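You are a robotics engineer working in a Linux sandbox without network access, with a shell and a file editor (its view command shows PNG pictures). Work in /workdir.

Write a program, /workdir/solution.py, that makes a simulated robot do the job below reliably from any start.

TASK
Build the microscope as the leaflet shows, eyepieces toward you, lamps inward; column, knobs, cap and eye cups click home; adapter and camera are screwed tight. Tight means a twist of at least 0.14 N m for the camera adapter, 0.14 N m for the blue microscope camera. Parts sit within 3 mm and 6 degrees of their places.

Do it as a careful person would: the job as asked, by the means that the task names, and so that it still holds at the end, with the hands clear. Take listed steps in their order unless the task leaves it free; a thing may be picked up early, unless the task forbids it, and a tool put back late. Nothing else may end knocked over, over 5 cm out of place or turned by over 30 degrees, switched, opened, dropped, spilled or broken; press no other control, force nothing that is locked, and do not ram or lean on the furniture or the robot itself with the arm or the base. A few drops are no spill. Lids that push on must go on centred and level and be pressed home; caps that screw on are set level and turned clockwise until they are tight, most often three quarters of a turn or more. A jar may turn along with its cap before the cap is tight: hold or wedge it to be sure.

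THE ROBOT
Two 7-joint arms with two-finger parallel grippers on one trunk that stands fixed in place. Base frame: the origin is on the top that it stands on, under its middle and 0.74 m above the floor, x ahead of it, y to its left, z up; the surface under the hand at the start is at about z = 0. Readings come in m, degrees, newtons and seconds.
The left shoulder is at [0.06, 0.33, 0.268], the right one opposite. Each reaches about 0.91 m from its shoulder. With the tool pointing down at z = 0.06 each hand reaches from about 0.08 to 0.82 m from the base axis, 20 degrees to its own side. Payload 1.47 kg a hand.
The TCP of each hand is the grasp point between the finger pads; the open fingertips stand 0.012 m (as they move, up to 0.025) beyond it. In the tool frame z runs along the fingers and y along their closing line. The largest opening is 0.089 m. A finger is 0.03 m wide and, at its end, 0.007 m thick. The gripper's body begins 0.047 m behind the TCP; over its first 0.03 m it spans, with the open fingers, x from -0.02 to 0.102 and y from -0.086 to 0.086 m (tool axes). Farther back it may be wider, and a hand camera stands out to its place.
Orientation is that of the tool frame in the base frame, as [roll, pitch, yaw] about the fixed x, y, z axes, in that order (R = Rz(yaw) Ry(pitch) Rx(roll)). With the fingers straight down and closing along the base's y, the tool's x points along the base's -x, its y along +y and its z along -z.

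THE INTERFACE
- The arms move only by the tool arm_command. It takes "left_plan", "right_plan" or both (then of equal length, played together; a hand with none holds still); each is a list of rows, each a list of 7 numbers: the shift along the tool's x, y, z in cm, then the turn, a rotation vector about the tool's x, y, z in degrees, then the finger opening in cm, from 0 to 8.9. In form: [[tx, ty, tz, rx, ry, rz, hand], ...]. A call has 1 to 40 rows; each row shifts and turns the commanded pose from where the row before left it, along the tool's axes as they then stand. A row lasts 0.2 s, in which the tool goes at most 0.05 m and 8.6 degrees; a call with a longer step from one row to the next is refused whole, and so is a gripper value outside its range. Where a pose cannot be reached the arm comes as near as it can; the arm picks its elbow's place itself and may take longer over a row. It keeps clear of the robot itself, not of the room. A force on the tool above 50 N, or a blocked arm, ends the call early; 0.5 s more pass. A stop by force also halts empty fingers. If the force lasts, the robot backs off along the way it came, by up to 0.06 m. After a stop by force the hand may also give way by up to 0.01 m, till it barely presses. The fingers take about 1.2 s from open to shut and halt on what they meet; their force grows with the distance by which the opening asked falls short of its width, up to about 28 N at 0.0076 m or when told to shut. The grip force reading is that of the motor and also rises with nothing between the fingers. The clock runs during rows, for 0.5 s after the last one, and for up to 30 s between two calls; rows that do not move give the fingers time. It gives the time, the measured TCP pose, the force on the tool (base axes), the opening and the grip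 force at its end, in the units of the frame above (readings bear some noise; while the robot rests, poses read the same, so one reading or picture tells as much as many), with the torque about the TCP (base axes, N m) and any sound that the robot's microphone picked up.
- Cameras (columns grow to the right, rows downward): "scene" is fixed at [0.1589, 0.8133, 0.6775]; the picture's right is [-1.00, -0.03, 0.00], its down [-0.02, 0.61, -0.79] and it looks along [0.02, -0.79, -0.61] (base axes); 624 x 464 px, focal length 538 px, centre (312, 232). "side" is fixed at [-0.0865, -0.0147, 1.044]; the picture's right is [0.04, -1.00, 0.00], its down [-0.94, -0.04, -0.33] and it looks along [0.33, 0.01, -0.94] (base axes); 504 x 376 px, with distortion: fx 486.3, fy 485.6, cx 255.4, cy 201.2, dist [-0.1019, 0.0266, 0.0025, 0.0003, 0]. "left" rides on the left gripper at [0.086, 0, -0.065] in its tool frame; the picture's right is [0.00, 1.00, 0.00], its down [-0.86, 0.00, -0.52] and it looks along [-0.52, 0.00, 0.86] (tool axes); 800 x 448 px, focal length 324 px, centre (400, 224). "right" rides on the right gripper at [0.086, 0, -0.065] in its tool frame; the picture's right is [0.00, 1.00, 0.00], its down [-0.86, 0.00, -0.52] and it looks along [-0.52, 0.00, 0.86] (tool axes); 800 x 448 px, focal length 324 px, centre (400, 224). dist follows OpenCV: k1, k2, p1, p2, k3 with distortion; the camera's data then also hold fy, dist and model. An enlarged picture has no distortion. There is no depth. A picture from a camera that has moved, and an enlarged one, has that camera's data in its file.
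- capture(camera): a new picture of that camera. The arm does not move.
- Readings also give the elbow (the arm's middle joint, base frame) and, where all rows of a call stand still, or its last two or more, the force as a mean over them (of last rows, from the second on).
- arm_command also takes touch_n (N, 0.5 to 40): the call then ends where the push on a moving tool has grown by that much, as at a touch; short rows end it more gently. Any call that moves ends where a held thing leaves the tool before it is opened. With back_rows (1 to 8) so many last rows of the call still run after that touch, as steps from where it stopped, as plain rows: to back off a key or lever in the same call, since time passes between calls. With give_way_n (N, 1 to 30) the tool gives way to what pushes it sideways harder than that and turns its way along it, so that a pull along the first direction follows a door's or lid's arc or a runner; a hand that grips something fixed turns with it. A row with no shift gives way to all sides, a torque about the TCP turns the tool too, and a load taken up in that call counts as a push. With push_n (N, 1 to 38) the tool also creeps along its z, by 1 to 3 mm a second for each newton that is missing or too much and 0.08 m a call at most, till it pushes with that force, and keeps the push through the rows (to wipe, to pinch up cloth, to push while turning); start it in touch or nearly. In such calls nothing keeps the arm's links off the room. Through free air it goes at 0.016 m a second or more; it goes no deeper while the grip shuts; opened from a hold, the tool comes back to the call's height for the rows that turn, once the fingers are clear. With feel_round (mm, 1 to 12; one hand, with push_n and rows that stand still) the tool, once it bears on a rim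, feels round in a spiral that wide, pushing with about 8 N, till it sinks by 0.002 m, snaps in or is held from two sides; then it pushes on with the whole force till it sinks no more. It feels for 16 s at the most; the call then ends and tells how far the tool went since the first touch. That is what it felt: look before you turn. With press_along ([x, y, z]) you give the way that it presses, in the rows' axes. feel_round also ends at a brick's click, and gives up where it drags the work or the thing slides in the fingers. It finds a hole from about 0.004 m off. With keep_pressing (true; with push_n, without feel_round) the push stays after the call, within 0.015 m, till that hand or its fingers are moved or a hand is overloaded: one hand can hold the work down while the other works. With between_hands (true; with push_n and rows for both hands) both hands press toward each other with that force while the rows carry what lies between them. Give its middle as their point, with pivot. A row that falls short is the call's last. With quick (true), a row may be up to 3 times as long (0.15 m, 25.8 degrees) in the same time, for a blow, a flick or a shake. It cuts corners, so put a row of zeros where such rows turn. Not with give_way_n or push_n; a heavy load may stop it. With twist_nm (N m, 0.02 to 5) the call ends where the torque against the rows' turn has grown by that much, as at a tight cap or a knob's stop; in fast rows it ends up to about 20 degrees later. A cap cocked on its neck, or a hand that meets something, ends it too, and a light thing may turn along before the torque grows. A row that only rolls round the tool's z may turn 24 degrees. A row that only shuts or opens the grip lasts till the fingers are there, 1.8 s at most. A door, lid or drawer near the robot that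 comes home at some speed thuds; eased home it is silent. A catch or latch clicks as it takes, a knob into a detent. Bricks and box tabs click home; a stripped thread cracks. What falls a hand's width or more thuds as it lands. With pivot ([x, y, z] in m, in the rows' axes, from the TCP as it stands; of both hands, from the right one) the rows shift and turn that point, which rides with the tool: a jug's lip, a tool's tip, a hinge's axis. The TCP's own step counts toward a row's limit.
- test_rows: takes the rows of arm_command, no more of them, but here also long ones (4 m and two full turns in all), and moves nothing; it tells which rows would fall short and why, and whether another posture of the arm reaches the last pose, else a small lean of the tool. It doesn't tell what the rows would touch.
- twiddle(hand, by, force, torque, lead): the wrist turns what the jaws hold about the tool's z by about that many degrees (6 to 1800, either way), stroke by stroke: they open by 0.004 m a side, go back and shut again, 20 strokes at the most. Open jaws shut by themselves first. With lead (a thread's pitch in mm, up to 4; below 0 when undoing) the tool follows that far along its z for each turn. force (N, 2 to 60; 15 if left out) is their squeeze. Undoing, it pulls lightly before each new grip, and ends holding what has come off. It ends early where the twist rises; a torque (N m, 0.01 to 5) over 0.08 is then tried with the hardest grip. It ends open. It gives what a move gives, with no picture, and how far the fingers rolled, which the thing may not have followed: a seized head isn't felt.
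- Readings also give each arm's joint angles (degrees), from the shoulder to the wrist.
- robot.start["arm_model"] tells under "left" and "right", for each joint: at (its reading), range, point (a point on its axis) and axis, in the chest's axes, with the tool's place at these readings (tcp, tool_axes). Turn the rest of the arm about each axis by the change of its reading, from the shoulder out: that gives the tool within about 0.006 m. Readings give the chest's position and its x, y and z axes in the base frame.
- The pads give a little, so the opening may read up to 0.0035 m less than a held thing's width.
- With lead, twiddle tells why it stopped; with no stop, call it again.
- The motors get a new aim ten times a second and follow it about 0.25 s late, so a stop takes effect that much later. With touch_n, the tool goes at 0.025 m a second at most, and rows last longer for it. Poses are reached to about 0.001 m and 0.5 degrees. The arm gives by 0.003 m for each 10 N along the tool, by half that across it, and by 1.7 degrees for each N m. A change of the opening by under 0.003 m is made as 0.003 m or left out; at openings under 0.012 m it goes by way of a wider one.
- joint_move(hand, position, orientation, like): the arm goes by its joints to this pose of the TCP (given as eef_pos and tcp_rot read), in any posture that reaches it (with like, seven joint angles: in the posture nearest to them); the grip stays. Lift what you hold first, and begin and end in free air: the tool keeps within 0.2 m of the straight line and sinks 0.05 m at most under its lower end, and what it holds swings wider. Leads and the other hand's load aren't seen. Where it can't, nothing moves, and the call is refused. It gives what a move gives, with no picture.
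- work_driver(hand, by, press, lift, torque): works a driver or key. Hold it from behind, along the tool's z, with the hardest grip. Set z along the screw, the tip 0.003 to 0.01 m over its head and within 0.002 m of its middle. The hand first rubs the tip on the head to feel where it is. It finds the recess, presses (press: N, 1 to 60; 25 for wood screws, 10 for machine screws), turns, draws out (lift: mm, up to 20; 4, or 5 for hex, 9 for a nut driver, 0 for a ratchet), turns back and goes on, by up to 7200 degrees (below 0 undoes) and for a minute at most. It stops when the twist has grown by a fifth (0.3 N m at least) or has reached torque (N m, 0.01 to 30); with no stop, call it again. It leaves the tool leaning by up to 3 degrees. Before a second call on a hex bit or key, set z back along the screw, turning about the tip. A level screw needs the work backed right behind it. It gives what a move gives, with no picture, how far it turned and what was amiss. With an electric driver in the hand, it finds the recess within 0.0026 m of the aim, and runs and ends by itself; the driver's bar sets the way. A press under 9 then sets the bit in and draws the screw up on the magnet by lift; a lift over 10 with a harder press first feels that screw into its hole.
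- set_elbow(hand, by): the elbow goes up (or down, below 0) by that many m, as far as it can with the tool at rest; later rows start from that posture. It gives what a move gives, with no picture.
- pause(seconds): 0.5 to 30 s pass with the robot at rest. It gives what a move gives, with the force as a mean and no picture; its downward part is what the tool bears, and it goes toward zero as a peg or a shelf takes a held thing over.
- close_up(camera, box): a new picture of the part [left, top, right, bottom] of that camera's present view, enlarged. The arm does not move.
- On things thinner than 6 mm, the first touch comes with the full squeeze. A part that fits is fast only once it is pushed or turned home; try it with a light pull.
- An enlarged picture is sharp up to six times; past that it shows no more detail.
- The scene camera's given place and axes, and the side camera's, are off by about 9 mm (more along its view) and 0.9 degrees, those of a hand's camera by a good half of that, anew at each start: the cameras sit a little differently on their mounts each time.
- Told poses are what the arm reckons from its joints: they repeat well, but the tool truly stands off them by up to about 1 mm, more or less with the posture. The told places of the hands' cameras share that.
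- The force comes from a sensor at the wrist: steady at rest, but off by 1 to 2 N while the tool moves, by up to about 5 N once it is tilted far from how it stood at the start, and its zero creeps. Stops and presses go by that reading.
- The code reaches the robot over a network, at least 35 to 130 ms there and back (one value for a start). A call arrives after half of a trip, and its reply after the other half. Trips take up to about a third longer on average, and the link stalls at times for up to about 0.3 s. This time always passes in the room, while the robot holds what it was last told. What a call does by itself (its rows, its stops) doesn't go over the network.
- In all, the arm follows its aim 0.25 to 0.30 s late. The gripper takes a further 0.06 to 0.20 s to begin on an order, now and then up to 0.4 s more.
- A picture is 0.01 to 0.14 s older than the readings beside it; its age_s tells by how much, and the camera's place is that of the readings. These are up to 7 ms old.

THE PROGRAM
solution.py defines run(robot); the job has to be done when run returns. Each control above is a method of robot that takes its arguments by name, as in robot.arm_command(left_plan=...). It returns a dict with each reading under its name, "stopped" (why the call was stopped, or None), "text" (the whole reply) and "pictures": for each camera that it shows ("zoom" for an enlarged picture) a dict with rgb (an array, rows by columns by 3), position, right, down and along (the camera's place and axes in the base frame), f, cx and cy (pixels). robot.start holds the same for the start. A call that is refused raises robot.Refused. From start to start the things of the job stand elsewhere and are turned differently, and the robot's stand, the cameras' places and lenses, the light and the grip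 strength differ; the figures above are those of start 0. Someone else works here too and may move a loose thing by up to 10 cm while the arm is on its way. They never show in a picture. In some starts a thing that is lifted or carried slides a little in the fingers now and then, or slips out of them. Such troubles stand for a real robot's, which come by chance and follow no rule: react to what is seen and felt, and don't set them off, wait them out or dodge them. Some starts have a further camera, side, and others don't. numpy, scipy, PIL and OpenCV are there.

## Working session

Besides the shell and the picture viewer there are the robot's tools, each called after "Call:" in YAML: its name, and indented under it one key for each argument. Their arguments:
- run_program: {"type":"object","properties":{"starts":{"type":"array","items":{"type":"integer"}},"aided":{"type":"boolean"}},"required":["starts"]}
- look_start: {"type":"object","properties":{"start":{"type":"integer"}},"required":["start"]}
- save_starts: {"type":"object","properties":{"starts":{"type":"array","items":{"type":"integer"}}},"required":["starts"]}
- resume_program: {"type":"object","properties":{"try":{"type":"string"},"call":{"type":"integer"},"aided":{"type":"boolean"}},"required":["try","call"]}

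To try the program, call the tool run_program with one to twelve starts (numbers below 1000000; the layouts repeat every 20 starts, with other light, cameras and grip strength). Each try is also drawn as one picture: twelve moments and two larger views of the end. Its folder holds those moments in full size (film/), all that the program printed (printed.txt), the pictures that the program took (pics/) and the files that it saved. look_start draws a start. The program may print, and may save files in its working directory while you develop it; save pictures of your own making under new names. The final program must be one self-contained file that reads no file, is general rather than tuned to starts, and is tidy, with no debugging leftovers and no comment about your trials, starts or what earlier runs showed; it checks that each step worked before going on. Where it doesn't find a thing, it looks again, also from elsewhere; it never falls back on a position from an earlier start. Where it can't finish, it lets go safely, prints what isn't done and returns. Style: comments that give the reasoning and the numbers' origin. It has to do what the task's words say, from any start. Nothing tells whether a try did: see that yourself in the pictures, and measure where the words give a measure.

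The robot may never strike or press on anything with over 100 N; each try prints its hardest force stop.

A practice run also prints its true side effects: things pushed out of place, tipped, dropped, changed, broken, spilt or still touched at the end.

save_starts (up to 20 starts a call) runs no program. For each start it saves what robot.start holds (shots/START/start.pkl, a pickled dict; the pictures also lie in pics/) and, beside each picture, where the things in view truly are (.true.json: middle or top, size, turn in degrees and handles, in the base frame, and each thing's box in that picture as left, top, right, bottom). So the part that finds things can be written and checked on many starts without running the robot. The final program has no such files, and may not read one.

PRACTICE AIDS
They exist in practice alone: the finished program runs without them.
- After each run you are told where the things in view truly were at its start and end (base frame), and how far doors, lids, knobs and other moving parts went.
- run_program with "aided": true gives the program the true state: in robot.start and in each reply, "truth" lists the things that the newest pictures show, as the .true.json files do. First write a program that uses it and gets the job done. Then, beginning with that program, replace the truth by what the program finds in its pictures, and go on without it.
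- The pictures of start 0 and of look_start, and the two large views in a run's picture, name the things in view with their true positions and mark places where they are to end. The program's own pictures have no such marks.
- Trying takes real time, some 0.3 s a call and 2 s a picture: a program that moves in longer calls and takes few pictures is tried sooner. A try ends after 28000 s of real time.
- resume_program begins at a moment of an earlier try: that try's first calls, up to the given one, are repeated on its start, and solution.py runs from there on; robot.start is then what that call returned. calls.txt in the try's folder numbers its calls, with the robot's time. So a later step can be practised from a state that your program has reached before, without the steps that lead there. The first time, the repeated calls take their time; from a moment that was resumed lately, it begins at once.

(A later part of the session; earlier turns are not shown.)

```bash
cd /workdir; sed -n '/===== 14/,/===== 15/p' runs/047_start208/log.txt | grep -v "CREEP" | cut -c1-300 | head -150
```

```text
500 ===== 14 camera real 1776
500 CHOSE right lean 0/1 w 42 yaw 87 to 168 0.4s
501    r 1  t943 p [280.5  86.  306.8] y-71 F [0.  0.1 0.1] M [0.0, 0.01, -0.03] w55.4   S[ 10   0 -14] 
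502    r swing  t948 p [ 390.3 -283.1  112.5] y87 F [0.1 0.4 0. ] M [-0.04, 0.01, -0.02] w55.4 q [ -8 -16  16 154   7  42 -84] S[ 10   0 -14] 
503 SEE microscope camera [503] True met [0.89] moved [-0.2  0.6  1.9  0.  -0.  -0. ] at [ 389.6 -281.4    5.9    0.     0.    -2.8]
504    r 17 {'touch_n': 6} t952 p [ 390.2 -281.3   43.6] y88 F [-0.1 -0.1  0.1] M [0.03, 0.0, -0.02] w55.4   S[ 10   0 -14] 
505 SEE microscope camera [505] True met [0.97] moved [ 0.2  0.3  0.1  0.  -0.  -0.1] at [ 389.8 -281.1    6.     0.    -0.    -2.9]
505 SEE microscope camera [503, 505] True met [0.9] moved [-0.1 -0.1 -0.1 -0.  -0.   0. ] at [ 389.7 -281.2    5.9    0.    -0.    -2.9]
506    r 1  t954 p [ 390.2 -281.3   43.8] y88 F [ 0.  -0.1  0. ] M [0.03, 0.01, -0.02] w42.1   S[ 10   0 -14] 
507    r 4 {'touch_n': 25} t956 p [ 390.  -281.5   51.4] y88 F [ 0.   0.1 -1.1] M [0.01, 0.0, -0.02] w42.1   S[ 10   0 -14] 
508    r 4  t958 p [ 389.8 -281.    91.7] y88 F [-0.1  0.  -1. ] M [0.01, -0.01, -0.02] w42.1   S[ 10   0 -14] 
509    r swing  t960 p [279.8  86.2 366.7] y168 F [ 0.2  0.1 -1. ] M [0.0, 0.03, -0.02] w42.1 q [  53   -1    9   96   -1   85 -105] S[ 10   0 -13] ['LIKE [  63.   -1.    0.   96.   -1.   85. -105.]']
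510    l 3 {'keep_pressing': True, 'push_n': 16.07179072001783} t961 p [373.9 108.3 172.3] y90 F [-8.8 -0.8 12.4] M [-0.34, 0.13, -0.08] w20.2 q [ -5  -1   5 153  83  78  29]  
511 SEE camera adapter [511] True met [0.82, 0.52, 0.17, 0.19, 0.18, 0.83] moved [ 0.  -1.   0.2 -0.   0.  -0. ] at [281.9  85.3 206.9   0.1  -0.8 -12.2]
512    r 3  t963 p [279.2  85.2 362.4] y168 F [ 0.  -0.1 -0.8] M [0.04, 0.0, -0.02] w42.1   S[  8   1 -13] 
513    r 17 {'touch_n': 6} t967 p [280.8  84.9 294.4] y168 F [-0.2  0.1 -0.8] M [0.0, -0.02, -0.02] w42.1   S[  8   1 -13] 
514 SEE camera adapter [511, 514] True met [0.76, 0.42, 0.2, 0.21, 0.2, 0.78] moved [-0.   0.   0.7  0.   0.   0. ] at [281.9  85.3 207.7   0.1  -0.8 -12.2]
514 HOLD 514 [0.99] moved [ 0.  -0.1 -0.   0.   0.  -0.1]
515    r 4 {'touch_n': 5} t969 p [281.8  85.5 288. ] y168 F [ 0.2 -0.1 -0.6] M [0.03, 0.04, -0.02] w42.1   S[  8   1 -13] 
521    r 1  t977 p [281.3  85.3 279.3] y168 F [0.2 0.  0. ] M [0.02, 0.04, -0.02] w46.1   S[  8   1 -13] 
522    r 6  t979 p [281.3  85.7 275.6] y168 F [0.  0.4 0. ] M [-0.04, 0.01, -0.02] w46.1   S[  8   1 -13] 
523    r 1  t981 p [281.2  85.5 275.7] y168 F [-0.1  0.   0.2] M [0.0, -0.02, -0.01] w42.1   S[  8   1 -13] 
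524    r 40 {'push_n': 2, 'give_way_n': 1.5, 'twist_nm': 0.08} t990 p [280.6  85.5 275.2] y8 F [-1.   0.   2.7] M [0.01, 0.16, 0.0] w42.1 q [ 48  -1  14 111   0  71  54] S[  8   1 -13] 
525    r 20 {'push_n': 2, 'give_way_n': 1.5, 'twist_nm': 0.08} t995 p [280.9  85.9 275. ] y-72 F [ 0.2 -0.1  2.7] M [0.01, 0.04, 0.0] w42.1 q [ 46  -2  16 111   0  70 134] S[  8   1 -13] 
526    r 14 {'touch_n': 2} t996 p [280.9  85.7 275.1] y-72 F [0.2 0.2 0.1] M [0.01, 0.03, -0.04] w42.1   S[  8   1 -13] ['TOUCH']
527    r 1  t998 p [280.9  85.7 275.1] y-72 F [0.1 0.  0.3] M [0.03, 0.02, -0.02] w61.9   S[  8   1 -13] 
528    r 12  t1001 p [281.2  85.3 275.4] y-162 F [0.1 0.  0. ] M [0.01, 0.02, -0.02] w61.9   S[  8   1 -13] 
529    r 3  t1002 p [281.2  86.4 274.6] y-163 F [-0.2  0.2  0.1] M [-0.01, -0.02, -0.01] w61.9   S[  8   1 -13] 
530    r 1  t1004 p [281.1  85.9 274.4] y-163 F [ 0.3 -0.5  0.2] M [0.04, 0.03, -0.01] w42.1   S[  8   1 -13] 
531    r 40 {'push_n': 2, 'give_way_n': 1.5, 'twist_nm': 0.08} t1013 p [280.7  85.9 274. ] y37 F [-0.4 -0.2  2.8] M [-0.02, -0.05, 0.0] w42.1 q [ 43  -1  20 110  -1  71  25] S[  8   1 -13] 
532    r 27 {'push_n': 2, 'give_way_n': 1.5, 'twist_nm': 0.08} t1019 p [280.8  85.6 273.6] y-70 F [ 0.5 -0.6  2.7] M [0.05, 0.08, 0.02] w42.1 q [ 41  -1  21 110   0  71 132] S[  8   1 -13] 
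533    r 1  t1020 p [280.7  85.6 273.6] y-70 F [0.2 0.  0.2] M [0.02, 0.04, -0.01] w62.3   S[  8   1 -13] 
534    r 12  t1024 p [281.4  86.2 273.6] y-160 F [0.2 0.2 0.3] M [-0.01, 0.02, -0.02] w62.3   S[  8   1 -13] 
535    r 3  t1025 p [279.7  85.4 273.7] y-161 F [-0.1  0.1  0.2] M [-0.01, -0.01, -0.01] w62.3   S[  8   1 -13] 
536    r 1  t1027 p [280.2  85.  273.9] y-161 F [-0.4 -0.2  0.4] M [0.0, -0.02, -0.01] w42.1   S[ 10   0 -14] 
537    r 40 {'push_n': 2, 'give_way_n': 1.5, 'twist_nm': 0.08} t1038 p [280.9  84.6 273.1] y40 F [ 0.8 -1.1  2.6] M [0.01, -0.03, 0.02] w42.1 q [ 38  -2  24 112   0  70  23] S[  8   1 -13] 
538    r 28 {'push_n': 2, 'give_way_n': 1.5, 'twist_nm': 0.08} t1044 p [280.8  83.1 272.7] y-73 F [-0.1 -0.5  2.4] M [-0.01, 0.03, 0.0] w42.1 q [ 36  -2  26 111   0  70 135] S[ 10   0 -14] 
539    r 1  t1046 p [281.7  83.9 272.4] y-73 F [-0.1  0.1  0.2] M [0.01, 0.0, -0.02] w63.4   S[ 10   0 -14] 
540    r 12  t1049 p [281.3  83.4 272.8] y-163 F [-0.1  0.   0.2] M [0.02, 0.0, -0.02] w63.4   S[  8   1 -13] 
541    r 3  t1050 p [280.9  83.4 272.7] y-163 F [ 0.  -0.1  0.1] M [0.02, 0.01, -0.02] w63.4   S[  8   1 -13] 
542    r 1  t1052 p [280.7  83.5 272.9] y-163 F [0.1 0.4 0.1] M [-0.02, 0.0, -0.02] w42.1   S[  8   1 -13] 
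543    r 40 {'push_n': 2, 'give_way_n': 1.5, 'twist_nm': 0.08} t1063 p [280.7  83.  272.5] y37 F [-1.2 -0.3  2.8] M [0.03, 0.1, 0.01] w42.1 q [ 35  -2  26 112   1  69  24] S[ 10   0 -14] 
544    r 27 {'push_n': 2, 'give_way_n': 1.5, 'twist_nm': 0.08} t1069 p [280.4  83.  272.2] y-71 F [0.2 0.  0.6] M [0.05, 0.0, 0.0] w42.1 q [ 33  -3  29 112   0  69 133] S[ 10   0 -14] 
545    r 1  t1070 p [280.5  83.1 272.2] y-71 F [0.1 0.2 0.2] M [-0.01, 0.02, -0.01] w62.3   S[ 10   0 -14] 
546    r 12  t1074 p [280.8  83.1 271.5] y-160 F [-0.1  0.   0.4] M [0.02, -0.01, -0.01] w62.3   S[ 11   0 -14] 
547    r 3  t1075 p [280.7  83.2 272.7] y-161 F [-0.1  0.   0.3] M [0.02, 0.01, -0.01] w62.3   S[ 10   0 -14] 
548    r 1  t1077 p [280.6  83.2 272.8] y-161 F [0.1 0.1 0.3] M [0.04, 0.0, -0.02] w42.1   S[ 10   0 -14] 
549    r 40 {'push_n': 2, 'give_way_n': 1.5, 'twist_nm': 0.08} t1079 p [280.4  83.4 272.7] y-178 F [0.1 0.2 0.6] M [0.06, -0.01, -0.08] w42.1 q [  37   -2   25  112    0   70 -120] S[ 10   0 -14] ['stopped in row 5 (right hand): the torque grew by the amount asked; the commanded pose is now the meas
550    r 3  t1080 p [280.4  83.5 272.7] y-178 F [-0.3 -0.3  2.9] M [0.07, 0.0, -0.08] w42.1   S[ 10   0 -14] 
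551    r 3  t1081 p [280.4  83.7 272.7] y-178 F [-0.8 -1.4  6.3] M [0.02, 0.03, -0.07] w42.1   S[ 10   0 -14] 
552    r 3  t1082 p [280.3  83.6 272.6] y-178 F [-1.1 -2.   7.9] M [-0.06, 0.08, -0.05] w42.1   S[ 10   0 -14] 
553    r 3  t1083 p [280.4  83.8 272.6] y-178 F [-1.7 -3.5 11.4] M [-0.12, 0.1, -0.02] w42.1   S[ 10   0 -14] 
554    r 3  t1085 p [280.2  84.  272.6] y-178 F [-1.  -4.1 12.9] M [-0.16, 0.06, 0.01] w42.1   S[ 10   0 -14] 
555    r 3  t1086 p [280.1  83.7 272.5] y-178 F [ 0.  -2.1 12.1] M [-0.11, 0.03, 0.02] w42.1   S[ 10   0 -14] 
556    r 3  t1087 p [280.2  84.  272.5] y-178 F [-0.5 -4.2 14.3] M [-0.19, 0.11, 0.03] w42.1   S[ 10   0 -14] 
557    r 3  t1088 p [280.1  83.8 272.5] y-178 F [-0.2 -2.6 13.5] M [-0.14, 0.06, 0.03] w42.1   S[ 10   0 -14] 
558    r 2  t1089 p [280.2  83.6 272.5] y-179 F [ 0.4 -2.  13.6] M [-0.22, 0.02, 0.11] w42.1   S[ 10   0 -14] 
559    r 2  t1090 p [280.   83.7 272.5] y179 F [ 0.3 -2.  13.5] M [-0.03, 0.16, 0.14] w42.1   S[ 10   0 -14] 
560    r 2  t1091 p [280.   83.5 272.5] y177 F [ 0.5 -1.8 13.6] M [-0.21, 0.18, 0.15] w42.1   S[ 10   0 -13] 
561    r 2  t1092 p [280.1  83.5 272.5] y175 F [ 0.3 -1.7 13.3] M [-0.22, -0.01, 0.15] w42.1   S[ 10   0 -14] 
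562    r 2  t1093 p [280.1  83.4 272.5] y173 F [ 0.2 -2.  13.4] M [-0.21, -0.03, 0.17] w42.1   S[ 10   0 -14] 
563    r 2  t1094 p [280.1  83.3 272.5] y171 F [ 0.3 -1.6 13.2] M [-0.25, -0.05, 0.19] w42.1   S[ 10   0 -13] 
564    r 3  t1096 p [280.2  83.1 272.5] y171 F [ 0.7 -0.7 10.1] M [-0.16, -0.1, 0.14] w42.1   S[ 10   0 -14] 
565    r 3  t1097 p [280.1  83.1 272.4] y171 F [1.3 0.  8.3] M [-0.09, -0.08, 0.11] w42.1   S[ 10   0 -14] 
566    r 3  t1098 p [280.3  82.8 272.5] y171 F [0.5 1.1 5.4] M [-0.03, -0.1, 0.05] w42.1   S[ 10   0 -14] 
567    r 3  t1099 p [280.2  83.  272.5] y171 F [1.3 0.1 3.7] M [0.0, -0.17, 0.05] w42.1   S[ 10   0 -14] 
568    r 3  t1100 p [280.3  83.  272.6] y171 F [0.5 0.2 2.7] M [-0.01, -0.12, 0.03] w42.1   S[ 10   0 -14] 
569    r 3  t1102 p [280.4  83.  272.6] y171 F [0.6 0.3 0.4] M [0.03, -0.1, 0.04] w42.1   S[ 10   0 -14] 
570    r 1  t1103 p [280.4  83.  272.6] y171 F [-0.1  0.1  0.1] M [0.0, -0.01, -0.01] w54.0   S[ 10   0 -13] 
571    r 5  t1104 p [279.6  82.5 343. ] y171 F [ 0.2 -0.1  0. ] M [0.04, 0.04, -0.02] w54.0   S[ 10   0 -14] 
572 SEE camera adapter [572] True met [] moved [ 0.  0. -0.  0.  0. -0.] at [281.9  85.3 206.7   0.1  -0.8 -12.2]
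572 SEE microscope camera [572] True met [0.96] moved [-0.4 -0.1  3.2 -0.   0.1  0.2] at [280.5  83.4 235.9   0.   -0.7  -9. ]
572 FIT None [-0.6 -2.1  3.2 -0.   0.1  3.2] head -12.1 1.2
573    r swing  t1106 p [251.4  88.4 364.3] y180 F [ 0.  -0.2  0.3] M [0.06, 0.01, -0.01] w54.0 q [  64   -3    2   98    0   85 -114] S[ 10   0 -14] 
574 SEE microscope head [574] True met [0.31, 0.26, 0.23, 0.46, 0.22, 0.17, 0.77, 0.1, 0.36, 0.15, 0.17, 0.16, 0.14, 0.12, 0.12, 0.18, 0.08, 0.14, 0.12, 0.78] moved [ 0.4 -0.2  0.5 -0.   0.  -6.2] at [262.   90.1 123.    0.1  -0.8 -18.4]
574 SEE base [574] True met [0.83, 0.24, 0.43, 0.41, 0.42, 0.83] moved [ 0.8  0.2 -0.   0.   0.   0.1] at [262.1  89.4  24.    0.    0.   -0.1]
574 HEAD -18.4 0.7 True
575    l 3 {'keep_pressing': True, 'push_n': 16.071733008119292} t1110 p [374.3 108.1 171.7] y90 F [-10.1  -0.2  12.6] M [-0.38, 0.13, -0.08] w20.2 q [ -5  -1   5 153  83  78  29]  
576    r 1  t1111 p [251.4  88.5 364.2] y180 F [ 0.1 -0.1  0.1] M [0.04, 0.03, -0.01] w29.2   S[ 10   0 -13] 
576 PRINT The camera: the right hand can't reach there.
577    l 3  t1112 p [374.2 108.1 171.7] y90 F [-7.6 -1.1  9.6] M [-0.28, 0.12, -0.1] w20.2    
578    l 3  t1113 p [374.1 108.1 171.7] y90 F [-3.3 -2.7  2.8] M [-0.31, 0.07, -0.16] w20.2    
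579    l 3  t1115 p [374.  108.1 171.7] y90 F [-1.4 -1.6  2.2] M [-0.32, 0.08, -0.2] w20.2    
580    l 3  t1116 p [374.  108.1 171.7] y90 F [-0.2 -2.4 -0.7] M [-0.32, 0.03, -0.19] w20.2    
581    l 3  t1117 p [374.  108.1 171.7] y90 F [-0.3 -2.4 -0.7] M [-0.34, 0.03, -0.17] w20.2    
582    l 3  t1118 p [374.  108.  171.7] y90 F [-3.1  0.5  0.2] M [-0.32, 0.01, -0.17] w20.2    
583    l 3  t1119 p [374.  108.1 171.7] y90 F [-0.2  0.3 -0.7] M [-0.31, 0.02, -0.18] w20.2    
584    l 1  t1121 p [373.9 108.  171.8] y90 F [-0.2  0.3 -0.7] M [-0.1, 0.01, -0.01] w40.3    
585    l 4  t1122 p [373.2 160.3 187.2] y90 F [-0.2  0.1 -0.9] M [-0.14, 0.02, 0.0] w40.3    
586    r swing  t1123 p [252.6  88.6 363.9] y180 F [-0.1 -0.1  0.2] M [0.03, 0.01, -0.01] w29.2 q [  63   -3    2   98    0   85 -114]  
587 SEE microscope head [587] True met [0.81, 0.34, 0.37, 0.34, 0.23, 0.33, 0.35, 0.19, 0.19, 0.12, 0.12, 0.15, 0.09, 0.16, 0.11, 0.15, 0.11, 0.17, 0.1, 0.82] moved [-0.3  0.1  0.1 -0.   0.   0. ] at [261.8  90.3 123.1   0.1  -0.7 -18.4]
587 SEE base [587] True met [0.81, 0.35, 0.35, 0.42, 0.49, 0.81] moved [ 0.2  0.1 -0.   0.   0.   0. ] at [262.3  89.5  23.9   0.    0.   -0. ]
587 HEAD -18.4 0.8 True
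588    l 1  t1126 p [373.2 160.1 187.2] y90 F [-0.4  0.1 -1. ] M [-0.15, 0.01, 0.02] w40.3    
589    l swing  t1127 p [374.5 160.1 186.9] y90 F [-0.4  0.  -0.8] M [-0.12, 0.01, 0.03] w40.3 q [-10  -4   0 152  73  83  31]  
591    l 13 {'touch_n': 4} t1130 p [374.8 107.1 173. ] y92 F [-0.2  0.2 -0.7] M [-0.11, 0.02, 0.0] w40.3    
592    l 1  t1132 p [374.2 107.  172.9] y91 F [-2.8  0.5 -0.2] M [-0.13, -0.13, -0.07] w20.2    
593    l 3  t1133 p [374.3 107.  172.9] y91 F [-6.6  2.4  4.2] M [-0.08, -0.09, -0.03] w20.2    
594    l 3  t1134 p [374.4 107.  172.9] y91 F [-8.   1.  10.2] M [-0.09, -0.05, -0.06] w20.2    
595    l 3  t1135 p [374.5 107.  172.8] y91 F [-10.3   2.   11.3] M [-0.11, -0.07, -0.09] w20.2    
596    l 3  t1136 p [374.5 107.  172.8] y91 F [-10.3   2.   11.3] M [-0.1, -0.06, -0.09] w20.2    
597    l 3  t1138 p [374.5 107.1 172.8] y91 F [-8.7 -0.5 13.2] M [-0.12, -0.01, -0.09] w20.2    
598    l 3  t1139 p [374.6 107.1 172.8] y91 F [-10.7   0.3  14.1] M [-0.14, -0.02, -0.11] w20.2    
599    l 3  t1140 p [374.6 107.1 172.8] y91 F [-9.9  0.1 11.2] M [-0.16, -0.06, -0.13] w20.2    
600    l 3 {'keep_pressing': True, 'push_n': 15.96776043078253} t1141 p [374.6 107.1 172.8] y91 F [-10.8   0.3  14.2] M [-0.14, -0.02, -0.12] w20.2 q [ -5  -2   5 153  83  77  30]  
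601    r 1  t1142 p [252.5  88.6 363.9] y180 F [-0.2 -0.1  0.4] M [0.03, 0.0, -0.01] w29.2   S[ 10   0 -12] 
601 PRINT The camera: the right hand can't reach there.
602    l 3  t1143 p [374.5 107.1 172.8] y90 F [-6.3 -1.3  7.1] M [-0.32, 0.05, -0.1] w20.2    
603    l 3  t1144 p [374.4 107.  172.8] y90 F [-3.6 -0.5  3.5] M [-0.34, 0.05, -0.18] w20.2    
604    l 3  t1146 p [374.3 107.  172.8] y90 F [-0.1 -2.4 -0.8] M [-0.36, 0.01, -0.18] w20.2    
605    l 3  t1147 p [374.3 107.  172.8] y90 F [-0.2 -2.4 -0.8] M [-0.35, 0.01, -0.16] w20.2    
606    l 3  t1148 p [374.3 107.  172.8] y90 F [-3.   0.5 -0.1] M [-0.34, 0.0, -0.17] w20.2    
607    l 3  t1149 p [374.3 107.  172.8] y90 F [-0.2  0.3 -0.9] M [-0.35, 0.01, -0.19] w20.2    
608    l 1  t1150 p [374.1 106.9 172.9] y90 F [-0.4  0.2 -1. ] M [-0.14, 0.0, 0.03] w40.3    
609    l 4  t1152 p [374.8 160.5 186.8] y90 F [-0.3 -0.1 -0.8] M [-0.11, 0.01, 0.01] w40.3    
610    r swing  t1153 p [252.5  88.6 363.9] y180 F [-0.1 -0.1  0.4] M [0.03, 0.01, -0.01] w29.2 q [  63   -3    2   98    0   85 -114]  
611 SEE microscope head [611] True met [0.81, 0.35, 0.34, 0.29, 0.23, 0.32, 0.34, 0.18, 0.19, 0.14, 0.12, 0.13, 0.1, 0.16, 0.09, 0.13, 0.1, 0.15, 0.1, 0.81] moved [-0.  -0.   0.1 -0.   0.   0. ] at [261.7  90.3 123.2   0.1  -0.7 -18.4]
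611 SEE base [611] True met [0.82, 0.38, 0.34, 0.36, 0.53, 0.82] moved [ 0.1 -0.  -0.   0.   0.  -0. ] at [262.3  89.5  23.9   0.    0.   -0. ]
611 HEAD -18.4 0.8 True
612    l 1  t1156 p [374.8 160.3 186.8] y90 F [-0.3 -0.1 -0.9] M [-0.11, 0.01, 0.02] w40.3    
613    l swing  t1157 p [374.8 160.3 186.8] y90 F [-0.2 -0.1 -0.8] M [-0.1, 0.01, 0.01] w40.3 q [-10  -4  -1 152  73  83  31]  
615    l 13 {'touch_n': 4} t1160 p [375.2 107.2 172.6] y91 F [-0.1  0.2 -0.9] M [-0.13, 0.02, -0.02] w40.3    
616    l 1  t1162 p [374.2 107.1 172.6] y90 F [-2.8  0.6 -0.2] M [-0.11, -0.01, -0.06] w20.2    
617    l 3  t1163 p [374.3 107.1 172.6] y90 F [-6.3  2.4  4.4] M [-0.06, 0.02, -0.03] w20.2    
618    l 3  t1164 p [374.4 107.2 172.6] y90 F [-6.9  0.8  7.2] M [-0.06, 0.05, -0.02] w20.2    
619    l 3  t1165 p [374.5 107.1 172.5] y90 F [-9.8  2.  11.3] M [-0.11, 0.07, -0.1] w20.2    
620    l 3  t1166 p [374.5 107.1 172.5] y90 F [-9.8  2.1 11.2] M [-0.12, 0.06, -0.1] w20.2    
621    l 3  t1168 p [374.6 107.2 172.5] y90 F [-10.5   0.3  14.2] M [-0.15, 0.12, -0.11] w20.2    
622    l 3  t1169 p [374.6 107.2 172.5] y90 F [-9.6  0.  11.4] M [-0.17, 0.08, -0.13] w20.2    
623    l 3 {'keep_pressing': True, 'push_n': 15.748282142758544} t1170 p [374.6 107.2 172.5] y90 F [-10.5   0.4  14.3] M [-0.15, 0.11, -0.14] w20.2 q [ -4  -2   5 153  83  77  30]  
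624    r 1  t1171 p [252.5  88.6 363.9] y180 F [-0.1 -0.3  0.4] M [0.07, 0.01, -0.01] w29.2   S[  9   0 -12] 
624 PRINT The camera: the right hand can't reach there.
625    l 3  t1172 p [374.5 107.2 172.5] y90 F [-6.7  0.7  8.1] M [-0.04, 0.05, -0.15] w20.2    
626    l 3  t1173 p [374.4 107.2 172.5] y90 F [-3.5 -0.4  4.2] M [-0.07, 0.04, -0.21] w20.2    
627    l 3  t1174 p [374.4 107.2 172.4] y90 F [-2.5 -0.9  1.1] M [-0.11, 0.01, -0.23] w20.2    
628    l 3  t1176 p [374.3 107.2 172.4] y90 F [ 0.1 -2.3 -0.1] M [-0.11, 0.02, -0.27] w20.2    
629    l 3  t1177 p [374.3 107.2 172.4] y90 F [ 0.  -2.4 -0.1] M [-0.12, 0.03, -0.25] w20.2    
630    l 3  t1179 p [374.3 107.1 172.5] y90 F [ 1.2  0.7 -1.2] M [-0.1, 0.0, -0.25] w20.2    
631    l 1  t1181 p [374.5 107.3 172.6] y91 F [-0.3  0.2 -0.9] M [-0.13, 0.01, 0.02] w40.3    ['heard: pop']
632    l 4  t1182 p [374.7 160.6 187.3] y90 F [-0.2  0.1 -0.8] M [-0.12, 0.01, 0.0] w40.3    
633    r swing  t1183 p [252.5  88.7 363.9] y180 F [ 0.  -0.1  0.4] M [0.04, 0.02, -0.01] w29.2 q [  63   -3    2   98    0   85 -114]  
634 SEE microscope head [634] False met [0.28, 0.24, 0.23, 0.23, 0.18, 0.2, 0.21, 0.12, 0.19, 0.12, 0.1, 0.15, 0.09, 0.17, 0.12, 0.16, 0.1, 0.21, 0.13, 0.29] moved [ 0. -0.  0.  0. -0. -0.] at [261.7  90.3 123.2   0.1  -0.7 -18.4]
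634 HEAD -18.4 0.8 False
635    l 7  t1187 p [374.6 160.6 307.5] y90 F [-0.2  0.5 -1.1] M [-0.17, 0.01, 0.0] w40.3    
636    l swing  t1189 p [299.4 620.6 349.5] y50 F [-0.2  0.3 -0.7] M [-0.04, -0.04, -0.01] w40.3 q [-49 -20  -1 117   0  83   0]  
637    r 1  t1191 p [252.5  88.6 363.8] y180 F [-0.1 -0.2  0.3] M [0.06, 0.0, -0.01] w88.6    
638    r swing  t1198 p [302.9  58.4 340. ] y-90 F [-0.1  0.4  0. ] M [-0.02, 0.01, 0.0] w88.6 q [ 67  22  -2  70 -13 116 152]  
640    r swing  t1202 p [ 430.4 -360.7  520.8] y0 F [-0.2  0.   0.1] M [0.03, -0.02, -0.01] w88.6 q [  2  -9  -5  76  -1 112  -4]  ['LIKE [ -5.  -9.   0.  77.  -0. 112.  -5.]']
641    r 7  t1204 p [ 430.  -360.5  399.7] y0 F [-0.2 -0.1  0.5] M [0.04, -0.01, 0.0] w88.6    
642    l 1  t1206 p [299.7 620.2 349.3] y50 F [-0.2  0.4 -0.6] M [-0.06, -0.04, -0.01] w88.9    
```

```bash
cd /workdir; for s in 121 334; do echo "=== $s"; sed -n '/===== 14/,$p' runs/047_start$s/log.txt | sed -n '/FIT /,$p' | grep -v "CREEP\| l 3 " | cut -c1-380 | head -28; done; echo; echo 041; for s in 2 13 15; do grep -A14 "HEAD -\?[0-9]*\.[0-9] " runs/041_start$s/log.txt | grep "HEAD\| r swing" | cut -c1-200 | head -12; done
```

```text
=== 121
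612 FIT None [-0.9 -0.2  2.7 -0.   0.3  3.6] head -8.0 0.0
613    r swing  t1174 p [249.   90.3 364.9] y180 F [-0.6 -0.8  0. ] M [0.11, -0.11, -0.01] w54.5 q [  66   -3   -1   98    0   85 -114] S[ 10  -1 -13] 
614 SEE microscope head [614] True met [0.32, 0.3, 0.23, 0.47, 0.15, 0.18, 0.8, 0.14, 0.31, 0.09, 0.17, 0.12, 0.13, 0.15, 0.09, 0.11, 0.09, 0.11, 0.1, 0.8] moved [ 0.8  0.2  0.9 -0.   0.  -4.7] at [260.9  90.6 123.3   0.1  -0.8 -12.7]
614 SEE base [614] True met [0.83, 0.15, 0.35, 0.84, 0.46, 0.84] moved [ 1.4 -0.1 -0.  -0.   0.  -0.2] at [261.1  90.4  24.   -0.    0.   -0.2]
614 HEAD -12.5 0.2 True
616    r 1  t1179 p [248.9  90.2 364.6] y180 F [-0.9 -0.6  0.1] M [0.1, -0.13, -0.01] w29.3   S[ 10  -1 -14] 
617    r swing  t1207 p [346.2  39.3 524. ] y38 F [-1.7  0.1  0.2] M [-0.03, -0.18, -0.17] w29.3 q [ 22  -9   8  91  44  90 -11] S[  9  -1 -13] 
618    r swing  t1209 p [274.3 101.5 681. ] y6 F [-1.6 -0.1  1.1] M [-0.14, 0.0, -0.22] w29.3 q [ 53 -27  -4 109  76  48  15] S[1 0 0] ['the right forearm leant on something, up to 85 N', 'HP of base, trunk or arm so far: 42 N', 'stopped (right hand): the arm was blocked (forearm on something outside); the commanded pose is now the measured one', 'LIKE [  3. -71.  20. 154.  93.
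618 PRINT The camera: the right arm was stopped on its way (stopped (right hand): the arm was blocked (forearm on something outside); the commanded pose is now the measured one).
619    l 1  t1210 p [374.6 108.7 171.7] y90 F [-0.8 -0.7  0.4] M [0.1, -0.02, 0.12] w39.6    ['the right forearm leant on something, up to 20 N', 'HP of base, trunk or arm so far: 42 N']
620    l 4  t1212 p [372.4 161.6 186.6] y90 F [-0.9 -1.   0.7] M [0.13, -0.03, 0.12] w39.6    ['the right forearm leant on something, up to 25 N', 'HP of base, trunk or arm so far: 42 N']
621    r swing  t1215 p [250.   90.4 364.2] y180 F [-1.5 -0.2  0.6] M [0.03, -0.22, 0.0] w29.3 q [  61   -3    5   98    0   85 -114]  ['the right forearm leant on something, up to 11 N', 'HP of base, trunk or arm so far: 42 N', 'LIKE [  66.   -3.    0.   98.    0.   85. -114.]']
622 SEE microscope head [622] True met [0.79, 0.36, 0.33, 0.25, 0.23, 0.27, 0.33, 0.16, 0.21, 0.14, 0.12, 0.09, 0.08, 0.12, 0.1, 0.13, 0.1, 0.13, 0.12, 0.79] moved [-0.5 -0.   0.3 -0.   0.   0. ] at [260.5  90.7 123.6   0.1  -0.7 -12.7]
622 SEE base [622] True met [0.84, 0.3, 0.87, 0.84, 0.48, 0.84] moved [-0.2  0.2 -0.  -0.   0.  -0. ] at [260.9  90.6  23.9  -0.    0.   -0.3]
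622 HEAD -12.4 0.1 True
623    l 1  t1218 p [372.4 161.5 186.6] y90 F [-0.9 -0.9  0.7] M [0.13, -0.02, 0.11] w39.6    ['HP of base, trunk or arm so far: 42 N']
624    l swing  t1219 p [374.1 161.6 186.7] y90 F [-0.7 -0.8  0.9] M [0.15, -0.01, 0.09] w39.6 q [-13  -4   2 152  73  83  31]  ['HP of base, trunk or arm so far: 42 N']
626    l 14 {'touch_n': 4} t1223 p [375.3 107.7 173.6] y90 F [-0.6 -0.5  0.7] M [0.11, 0.0, 0.07] w39.6    ['HP of base, trunk or arm so far: 42 N']
627    l 1  t1224 p [374.8 107.7 173.6] y90 F [-2.7 -0.5  1.1] M [0.12, 0.0, 0.05] w19.9    ['HP of base, trunk or arm so far: 42 N']
635    r 1  t1234 p [249.9  90.4 364.3] y180 F [-1.4 -0.4  0.9] M [0.06, -0.21, 0.0] w29.3   S[ 11   0 -13] ['HP of base, trunk or arm so far: 42 N']
636    r 8  t1243 p [250.1  90.2 524.4] y180 F [-1.5 -0.4  0.9] M [0.07, -0.22, -0.01] w29.3   S[ 10   0 -13] ['HP of base, trunk or arm so far: 42 N']
637    r swing  t1245 p [346.6  39.7 564.9] y52 F [-1.7 -0.4  0.8] M [-0.03, -0.21, -0.17] w29.3 q [ 33   0  -3  72  43 103 -17] S[ 10   0 -13] ['HP of base, trunk or arm so far: 42 N', 'LIKE [ 18.   0.  12.  72.  43. 103. -17.]']
638    r swing  t1248 p [349.9  59.7 765.2] y-2 F [-1.2 -0.3  1.4] M [-0.18, 0.09, -0.17] w29.3 q [ 60 -24 -13 100  85  38  21] S[2 0 0] ['the right forearm leant on something, up to 91 N', 'HP of base, trunk or arm so far: 54 N', 'stopped (right hand): the arm was blocked (forearm on something outside); the commanded pose is now the measured one', 'LIKE [  3. -71.  20. 154.  9
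638 PRINT The camera: the right arm was stopped on its way (stopped (right hand): the arm was blocked (forearm on something outside); the commanded pose is now the measured one).
640    l 1  t1250 p [375.1 107.8 173.3] y90 F [-0.8 -0.7  0.7] M [0.12, -0.01, 0.1] w39.6    ['the right forearm leant on something, up to 18 N', 'HP of base, trunk or arm so far: 54 N']
641    l 4  t1252 p [373.8 161.3 186.2] y90 F [-0.8 -0.8  0.8] M [0.14, -0.02, 0.1] w39.6    ['the right forearm leant on something, up to 22 N', 'HP of base, trunk or arm so far: 54 N']
642    r swing  t1255 p [249.5  90.7 364. ] y180 F [-1.3 -0.4  0.6] M [0.06, -0.2, 0.0] w29.3 q [  65   -3    0   98    0   85 -114]  ['the right forearm leant on something, up to 17 N', 'HP of base, trunk or arm so far: 54 N']
643 SEE microscope head [643] True met [0.8, 0.33, 0.31, 0.24, 0.26, 0.35, 0.29, 0.17, 0.2, 0.13, 0.12, 0.09, 0.09, 0.14, 0.1, 0.12, 0.1, 0.12, 0.1, 0.79] moved [ 0.2 -0.5  0.  -0.   0.   0. ] at [260.5  90.2 123.6   0.1  -0.7 -12.7]
=== 334
654 FIT None [-0.9 -1.   3.5  0.2  0.1  8.4] head -2.4 1.0
655    r swing  t1250 p [250.7  90.2 363.9] y180 F [-0.3  0.5 -0.2] M [-0.06, -0.04, 0.0] w53.8 q [  65   -3    1   98    0   85 -114] S[  9  -1 -14] 
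656 SEE microscope head [656] True met [0.58, 0.48, 0.33, 0.31, 0.26, 0.3, 0.57, 0.17, 0.24, 0.13, 0.16, 0.13, 0.11, 0.14, 0.14, 0.14, 0.13, 0.14, 0.13, 0.86] moved [ 0.8 -0.4  1.5  0.   0.1 -2.4] at [261.4  91.6 123.9   0.   -0.7  -4.8]
656 SEE base [656] True met [0.79, 0.22, 0.73, 0.34, 0.48, 0.79] moved [ 1.4 -0.1  0.1 -0.  -0.   0. ] at [261.9  91.   24.1  -0.   -0.    0.1]
656 HEAD -4.9 0.6 True
658    r 1  t1255 p [250.4  90.4 364. ] y-180 F [-0.3  0.6 -0.4] M [-0.08, -0.03, 0.01] w29.3   S[  9  -1 -14] 
659    r swing  t1267 p [354.8  39.  444. ] y47 F [-0.5  0.5 -0.1] M [-0.02, -0.04, -0.01] w29.3 q [ 28  -4   2  96  43  91 -21] S[  9  -1 -14] ['LIKE [ 19.  -4.  10.  96.  44.  92. -21.]']
660    r swing  t1270 p [259.6 -11.6 404.2] y-92 F [-0.7  0.2 -0.1] M [0.03, -0.02, -0.1] w29.3 q [  4 -62  20 161  98  73  83] S[  9  -1 -14] 
661    r 11  t1272 p [263.1 -13.  403.2] y-91 F [-0.7  0.3  0.1] M [0.0, -0.02, -0.1] w29.3   S[ 1  0 -1] ['the right forearm leant on something, up to 70 N', 'HP of base, trunk or arm so far: 57 N', 'stopped in row 1 (right hand): the arm was blocked (forearm on something outside); the commanded pose is now the measured one']
661 PRINT The camera: the right hand fell 239 mm short.
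666    l 1  t1280 p [373.8 109.5 172. ] y90 F [-0.6 -1.2  0.1] M [0.08, -0.04, 0.08] w39.8    ['HP of base, trunk or arm so far: 57 N']
667    l 4  t1281 p [372.  161.3 185.8] y90 F [-0.9 -1.1 -0.1] M [0.05, -0.06, 0.12] w39.8    ['HP of base, trunk or arm so far: 57 N']
668    r 5  t1284 p [263.2 -13.3 483.6] y-91 F [-0.6  0.2  0. ] M [0.01, -0.01, -0.1] w29.3    ['HP of base, trunk or arm so far: 57 N']
669    r swing  t1286 p [256.8  38.4 483.1] y42 F [-0.5  0.2  0. ] M [-0.01, -0.05, -0.03] w29.3 q [ 28 -22   9 108  45  87 -11]  ['HP of base, trunk or arm so far: 57 N']
670    r swing  t1289 p [252.2  90.7 364. ] y-180 F [-0.4  0.6 -0.1] M [-0.08, -0.06, 0.0] w29.3 q [  57   -3    8   98    0   85 -115]  ['HP of base, trunk or arm so far: 57 N', 'LIKE [  65.   -3.    0.   98.    0.   85. -115.]']
671 SEE microscope head [671] True met [0.86] moved [-0.4  0.   0.   0.   0.  -0. ] at [261.   91.7 124.    0.   -0.7  -4.8]
671 SEE base [671] True met [0.77, 0.24, 0.78, 0.32, 0.43, 0.77] moved [-0.1  0.   0.  -0.  -0.  -0. ] at [261.8  91.1  24.1  -0.   -0.    0.1]
671 HEAD -4.9 0.6 True
672    l 1  t1291 p [372.  161.2 185.7] y90 F [-0.8 -1.3  0. ] M [0.07, -0.06, 0.11] w39.8    ['HP of base, trunk or arm so far: 57 N']
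673    l swing  t1292 p [373.6 162.1 185.5] y90 F [-0.7 -1.2 -0.3] M [0.02, -0.06, 0.1] w39.8 q [-12  -4   1 152  73  83  31]  ['HP of base, trunk or arm so far: 57 N']
675    l 13 {'touch_n': 4} t1295 p [376.2 108.2 173.1] y90 F [-0.5 -0.6  0. ] M [0.04, -0.04, 0.07] w39.8    ['HP of base, trunk or arm so far: 57 N']
676    l 1  t1296 p [373.8 108.  172.6] y90 F [-5.1  0.5  0.4] M [0.08, -0.06, -0.03] w19.9    ['HP of base, trunk or arm so far: 57 N']
682    r 1  t1304 p [252.1  90.5 364.2] y-180 F [-0.3  0.3  0. ] M [-0.03, -0.05, 0.0] w29.3   S[ 10   0 -12] ['HP of base, trunk or arm so far: 57 N']
683    r swing  t1314 p [255.7  39.2 483.6] y41 F [-0.5  0.2 -0.1] M [-0.01, -0.05, -0.04] w29.3 q [ 22 -21  14 106  45  90  -8] S[ 10   0 -15] ['HP of base, trunk or arm so far: 57 N']
684    r swing  t1316 p [241.6  38.2 498. ] y-6 F [-0.4  0.2 -0.1] M [0.01, -0.03, -0.06] w29.3 q [ 26 -38   9 128  63  72  44] S[ 1  0 -1] ['the right forearm leant on something, up to 42 N', 'HP of base, trunk or arm so far: 57 N', 'stopped (right hand): the arm was blocked (forearm on something outside); the commanded pose is now the measured one', 'LIKE [-10. -64.  20. 150.
684 PRINT The camera: the right arm was stopped on its way (stopped (right hand): the arm was blocked (forearm on something outside); the commanded pose is now the measured one).
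685    l 1  t1317 p [374.  108.1 172.4] y90 F [-0.4 -0.9 -0.1] M [0.05, -0.04, 0.05] w39.8    ['the right forearm leant on something, up to 7 N', 'HP of base, trunk or arm so far: 57 N']
686    l 4  t1318 p [374.1 162.3 185.4] y90 F [-0.5 -1.1  0.2] M [0.11, -0.04, 0.05] w39.8    ['HP of base, trunk or arm so far: 57 N']

041
517 HEAD 0.4 0.4 True
519    r swing  t982 p [316.5 -73.9 144. ] y180 F [-0.1 -0.3  0.5] M [0.02, -0.01, 0.01] w43.7 q [  44  -13    1  146    0   48 -135] S[  9  -1 -13] 
528    r swing  t995 p [298.4   8.3 332.5] y-165 F [ 0.2 -0.5 -0.1] M [0.06, 0.05, 0.02] w30.0 q [  53  -13    2  113    0   79 -141] S[  9  -1 -13] 
663 HEAD -6.9 0.8 True
666    r swing  t1318 p [ 429.2 -360.7  400.8] y-0 F [ 0.1 -0.4  0.9] M [0.03, 0.04, 0.03] w29.2 q [ -4 -19  -1 108   0  91  -4] S[  9  -1 -13] 
668    r swing  t1322 p [265.8 -16.3 164.7] y-87 F [-0.4 -0.5  0.5] M [-0.02, 0.05, -0.02] w29.2 q [ 25 -13   2 169 110  68  22] S[  9  -1 -13] 
672    r swing  t1336 p [ 429.4 -360.9  401. ] y-0 F [ 0.  -0.4  0.9] M [0.05, 0.01, 0.02] w29.2 q [ -3 -19  -1 108   0  91  -4] S[  9   1 -13] 
674    r swing  t1340 p [250.3  89.8 364.8] y180 F [ 0.  -0.1  1.8] M [0.01, 0.01, 0.01] w29.2 q [  59   -3    6   98    0   85 -115] S[  8   1 -12] ['LIKE [  65.   -3.    0.   98.    0.   85. -114.]'
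675 HEAD -4.0 1.3 True
680    r swing  t1360 p [ 429.7 -361.1  400.4] y-0 F [ 0.2 -0.5  1.1] M [0.06, 0.03, 0.02] w29.2 q [ -4 -19   0 108   0  91  -4] S[  9  -1 -13] 
682    r swing  t1364 p [268.1 -16.1 164. ] y-87 F [-0.1 -0.3  0.9] M [-0.07, 0.04, 0.01] w29.2 q [ 26 -12   0 169 110  68  22] S[  9  -1 -13] 
686    r swing  t1378 p [ 429.6 -360.5  440.3] y0 F [ 0.1 -0.3  1.1] M [0.04, 0.03, 0.01] w29.2 q [ -4 -17  -1  99   0  98  -5] S[  9   1 -13] 
417 HEAD 0.1 0.2 True
419    r swing  t808 p [315.4 -87.  143.1] y180 F [ 0.1  0.4 -0.1] M [-0.07, 0.01, -0.01] w43.5 q [  45  -16   -1  148    0   47 -136] S[  9   0 -13] 
427    r swing  t821 p [281.1  90.5 331.1] y-150 F [ 0.5  0.4 -0.4] M [-0.07, 0.07, -0.01] w30.1 q [  53   -1    9  102    0   79 -147] S[  9   0 -13] ['LIKE [  63.   -1.    0.  102.   -1.   79. -147.
554 HEAD -6.9 1.0 True
557    r swing  t1129 p [ 429.9 -359.8  400.1] y-0 F [ 0.3  0.3 -0.5] M [-0.06, 0.04, 0.0] w29.1 q [ -4 -19  -1 108   0  91  -4] S[ 10   0 -13] 
559    r swing  t1134 p [269.  -16.1 163.9] y-87 F [ 1.3 -1.5 -1.4] M [0.23, -0.07, 0.29] w29.1 q [ 23 -12   3 168 109  69  22] S[  9   0 -13] 
563    r swing  t1147 p [ 430.1 -360.2  400.1] y-0 F [ 0.2  0.7 -0.6] M [-0.15, 0.01, -0.01] w29.1 q [ -4 -19   0 108   0  91  -5] S[  9   0 -12] 
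565    r swing  t1151 p [251.8  90.5 364.4] y-180 F [ 0.3  0.3 -0.1] M [-0.06, 0.04, 0.0] w29.1 q [  60   -3    5   98    0   85 -115] S[ 10   0 -13] ['LIKE [  65.   -3.    0.   98.    0.   85. -115.]
566 HEAD -1.3 1.3 True
568    r swing  t1167 p [229.9 -26.  364.7] y106 F [-0.3  1.2 -0.1] M [-0.18, -0.04, 0.02] w44.2 q [ 55 -15   3 108   4  98 -48] S[  9   0 -13] 
569    r swing  t1169 p [ 207.2 -143.1  126. ] y30 F [-1.   1.8 -0.1] M [-0.24, -0.12, 0.11] w44.2 q [ 44 -17   1 151   7  70  12] S[  9   0 -12] 
577    r swing  t1182 p [172.6 -11.1 333.3] y2 F [-0.4  0.8 -0.6] M [-0.13, -0.06, -0.01] w29.4 q [ 68 -22   4 120  -2  88  69] S[  9   0 -12] 
479 HEAD -0.2 -0.3 True
481    r swing  t877 p [312.4 -72.3 143.2] y-180 F [-0.1 -0.6  1.1] M [0.09, -0.02, 0.02] w43.6 q [  46  -14    0  147    0   47 -134] S[  9   1 -14] 
489    r swing  t890 p [296.6  10.1 331.1] y-165 F [-0.1 -0.5  0.8] M [0.08, -0.02, 0.0] w30.0 q [  54  -13    1  113    0   79 -141] S[  9   1 -12] 
490    r swing  t891 p [280.4  92.6 331.1] y-150 F [-0.1 -0.6  0.3] M [0.1, -0.01, 0.0] w30.0 q [  57    0    5  100    0   80 -147] S[  9   2 -14] ['LIKE [  63.   -1.    0.  101.   -1.   80. -147.]']
636 HEAD -15.5 0.3 True
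646    r swing  t1249 p [ 429.3 -359.1  400.9] y0 F [-0.8 -0.4  1. ] M [0.05, -0.13, 0.0] w29.2 q [ -4 -19   0 108   0  91  -4] S[  9   0 -14] 
648    r swing  t1254 p [267.7 -17.9 165.5] y-86 F [-0.7 -0.3  1.4] M [-0.2, -0.01, -0.08] w29.2 q [ 24 -13   2 169 109  69  22] S[  9   0 -14] 
655 HEAD -12.2 0.5 True
658    r swing  t1292 p [ 429.6 -359.4  400.7] y-0 F [-0.5 -0.4  1.2] M [0.06, -0.08, 0.02] w29.2 q [ -4 -19  -1 108   0  91  -4] S[  9   0 -14] 
660    r swing  t1296 p [267.7 -16.5 165.1] y-88 F [-0.5 -0.4  1.6] M [-0.23, -0.01, -0.02] w29.2 q [ 24 -13   2 169 110  69  23] S[  9   0 -14] 
664    r swing  t1311 p [ 429.6 -359.2  399.3] y0 F [-0.6 -0.5  1.1] M [0.08, -0.1, 0.02] w29.2 q [ -4 -19   0 108   0  91  -4] S[  9   0 -14] 
666    r swing  t1316 p [251.8  92.5 364.5] y180 F [-0.4 -0.2  0.8] M [0.03, -0.07, 0.02] w29.2 q [  59   -2    6   97    0   85 -114] S[  9   0 -14] ['LIKE [  66.   -3.    0.   98.   -0.   85. -114.]
```

```bash
cd /workdir; diff src_041/p8_job.py src/p8_job.py | grep -A60 "nudge_head" | head -100; sed -n '/def nudge_head/,/def find_stand/p' src_041/p8_job.py; diff src_041/p4_arm.py src/p4_arm.py
```

```text
<             self.nudge_head(hand, beyond + pushed.count((hand, beyond)))
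<             pushed.append((hand, beyond))
---
>             if beyond:
>                 self.nudge_head(self.busy if abs(turned) >= 2.5 else self.hands[int(aside < 0)], beyond)
787c834
<                     self.put_back(hand)
---
>                     self.put_down(hand, part.source)
797c844
<                 if tried in (3, 6):   # what keeps going wrong may come from a stand that has slid
---
>                 if tried % 4 == 3:   # what keeps going wrong may come from a stand that has slid
831c878
<                     self.put_back(hand)
---
>                     self.put_down(hand, hand.part.source)
    def nudge_head(self, hand, beyond):
        """Pushes with both fingertips on the flat of the head's flank, till that is so far beyond where it
        belongs. This turns the head square to them, and swings the focus arm over."""
        head, side, (turned, aside) = self.built["head"], hand.chain.side, self.astray()
        straight, opening = head.pose @ shift(0, -aside) @ turn(z=-turned), 29
        tool = (straight @ shift(7, 28 * side, 40) @ facing_down(90 * side) @ turn(y=-78)
                @ shift(PAD, 0, -fingertip(opening)))
        tool = tool @ shift(z=clearance(apply(tool, fingers(opening).skin(2)), [(HEAD.model, straight)]))
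        sticks_out = max(0, side * aside) + abs(turned) / 2
        self.busy = hand
        self.steady(self.other(hand))
        hand.grip(opening)
        self.travel(hand, tool @ shift(z=-50 - sticks_out), tool)
        hand.way_out = [hand.pose]
        hand.reach(tool @ shift(z=-8 - sticks_out), stride=5, touch_n=3)
        hand.move(tool @ shift(z=beyond), stride=1, touch_n=7)
        hand.withdraw()

    def straighten_head(self, seat):
        """Screwing, and pushing into the tubes, may have turned the head or swung it aside. The arm's play
        takes up the first 2 mm of a push to turn it, and a push that falls short is made deeper the next time."""
        pushed = []
        for _ in range(6):
            if seat is STEPS[-1]:   # in the end it has to stand so with the hands off
                self.other(self.busy).withdraw()
            self.secure(seat)
            self.find_stand()
            turned, aside = self.astray()
            if abs(turned) > 3:
                hand, beyond = self.hands[int(turned < 0)], 2.5
            elif abs(aside) > 2.5:
                hand, beyond = self.hands[int(aside < 0)], 1
            else:
                return
            self.nudge_head(hand, beyond + pushed.count((hand, beyond)))
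            pushed.append((hand, beyond))
        self.doubts.append("the head may not stand straight")

    def find_stand(self):
1a2
> 
65,68c66,70
<         toward the wall close by on the right. The forearm sticks out 100 mm along the elbow's axis."""
<         _, points, axes = self.forward(joints)
<         to_mast = 125 - norm(apply(inv(MAST), self.bones(joints))[:, :2]).min()
<         to_wall = self.shoulder[1] - points[3, 1] + 100 * (abs(axes[3, 1]) - 1)
---
>         toward the wall close by on the right. The forearm sticks out 100 mm along the elbow's axis,
>         and 30 mm round the wrist."""
>         (_, points, axes), bones = self.forward(joints), self.bones(joints)
>         to_mast = 125 - norm(apply(inv(MAST), bones)[:, :2]).min()
>         to_wall = self.shoulder[1] - 100 - min(points[3, 1] - 100 * abs(axes[3, 1]), bones[:, 1].min() - 30)
70a73,85
>     def stances(self, first, last):
>         """Yields the postures on the way of a swing, 4 degrees apart, and how far along each is. The TCP goes
>         where evenly turned joints take it, but the robot may hold the tool's tilt between those at the ends."""
>         ups = np.array([self.forward(end)[0][2, :3] for end in (first, last)])   # in the tool's axes
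>         for share in np.linspace(0, 1, int(np.abs(last - first).max() / 4) + 3):
>             joints = first + share * (last - first)
>             yield share, joints
>             pose = self.forward(joints)[0]
>             tipped = np.degrees(np.cross((1 - share, share) @ ups, pose[2, :3]))
>             levelled = self.solve(pose @ turn(*tipped), joints) if norm(tipped) > 2 else None
>             if levelled is not None:
>                 yield share, levelled
> 
93c108
<                 if joints is None or joints[5] < 5:   # the wrist stays bent the usual way
---
>                 if joints is None or joints[5] < 5 or self.overreach(joints) > 0:   # the wrist stays bent the usual way
132c147,148
<         self.part, self.hold = None, None   # what it holds, and that part's pose in the tool frame
---
>         self.part, self.grasp = None, None   # what it holds, and how it took that
>         self.hold = None             # that part's pose in the tool frame
175c191,192
<             stopped = self.outcome(self.link.call("arm_command", **{f"{self.name}_plan": rows[first:first + 40]}, **options))
---
>             plan = {f"{self.name}_plan": rows[first:first + 40]}
>             stopped = self.outcome(self.link.call("arm_command", **plan, **options))
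179a197,200
>     def along(self, way, lengths):
>         """Steps of these lengths along a way given in the base frame."""
>         return np.outer(lengths, np.r_[self.pose[:3, :3].T @ way, 0, 0, 0])
> 
181,183c202
<         """Goes along a way given in the base frame, by rows of these lengths."""
<         along = self.pose[:3, :3].T @ way
<         return self.send([np.r_[along * length, 0, 0, 0] for length in [*lengths, 0, 0]], **options)
---
>         return self.send(self.along(way, [*lengths, 0, 0]), **options)
231a251,254
>     def reach_warily(self, goal):
>         """What the hand holds may have stuck, or have swung round between the pads."""
>         self.reach(goal, **({"stride": 4, "touch_n": 15} if self.part else {}))
> 
233c256
<         """Goes back out into free air; warily while it holds something, which may have stuck."""
---
>         """Goes back out into free air."""
239c262
<             self.reach(self.way_out[0], **({"stride": 4, "touch_n": 15} if self.part else {}))
---
>             self.reach_warily(self.way_out[0])
```

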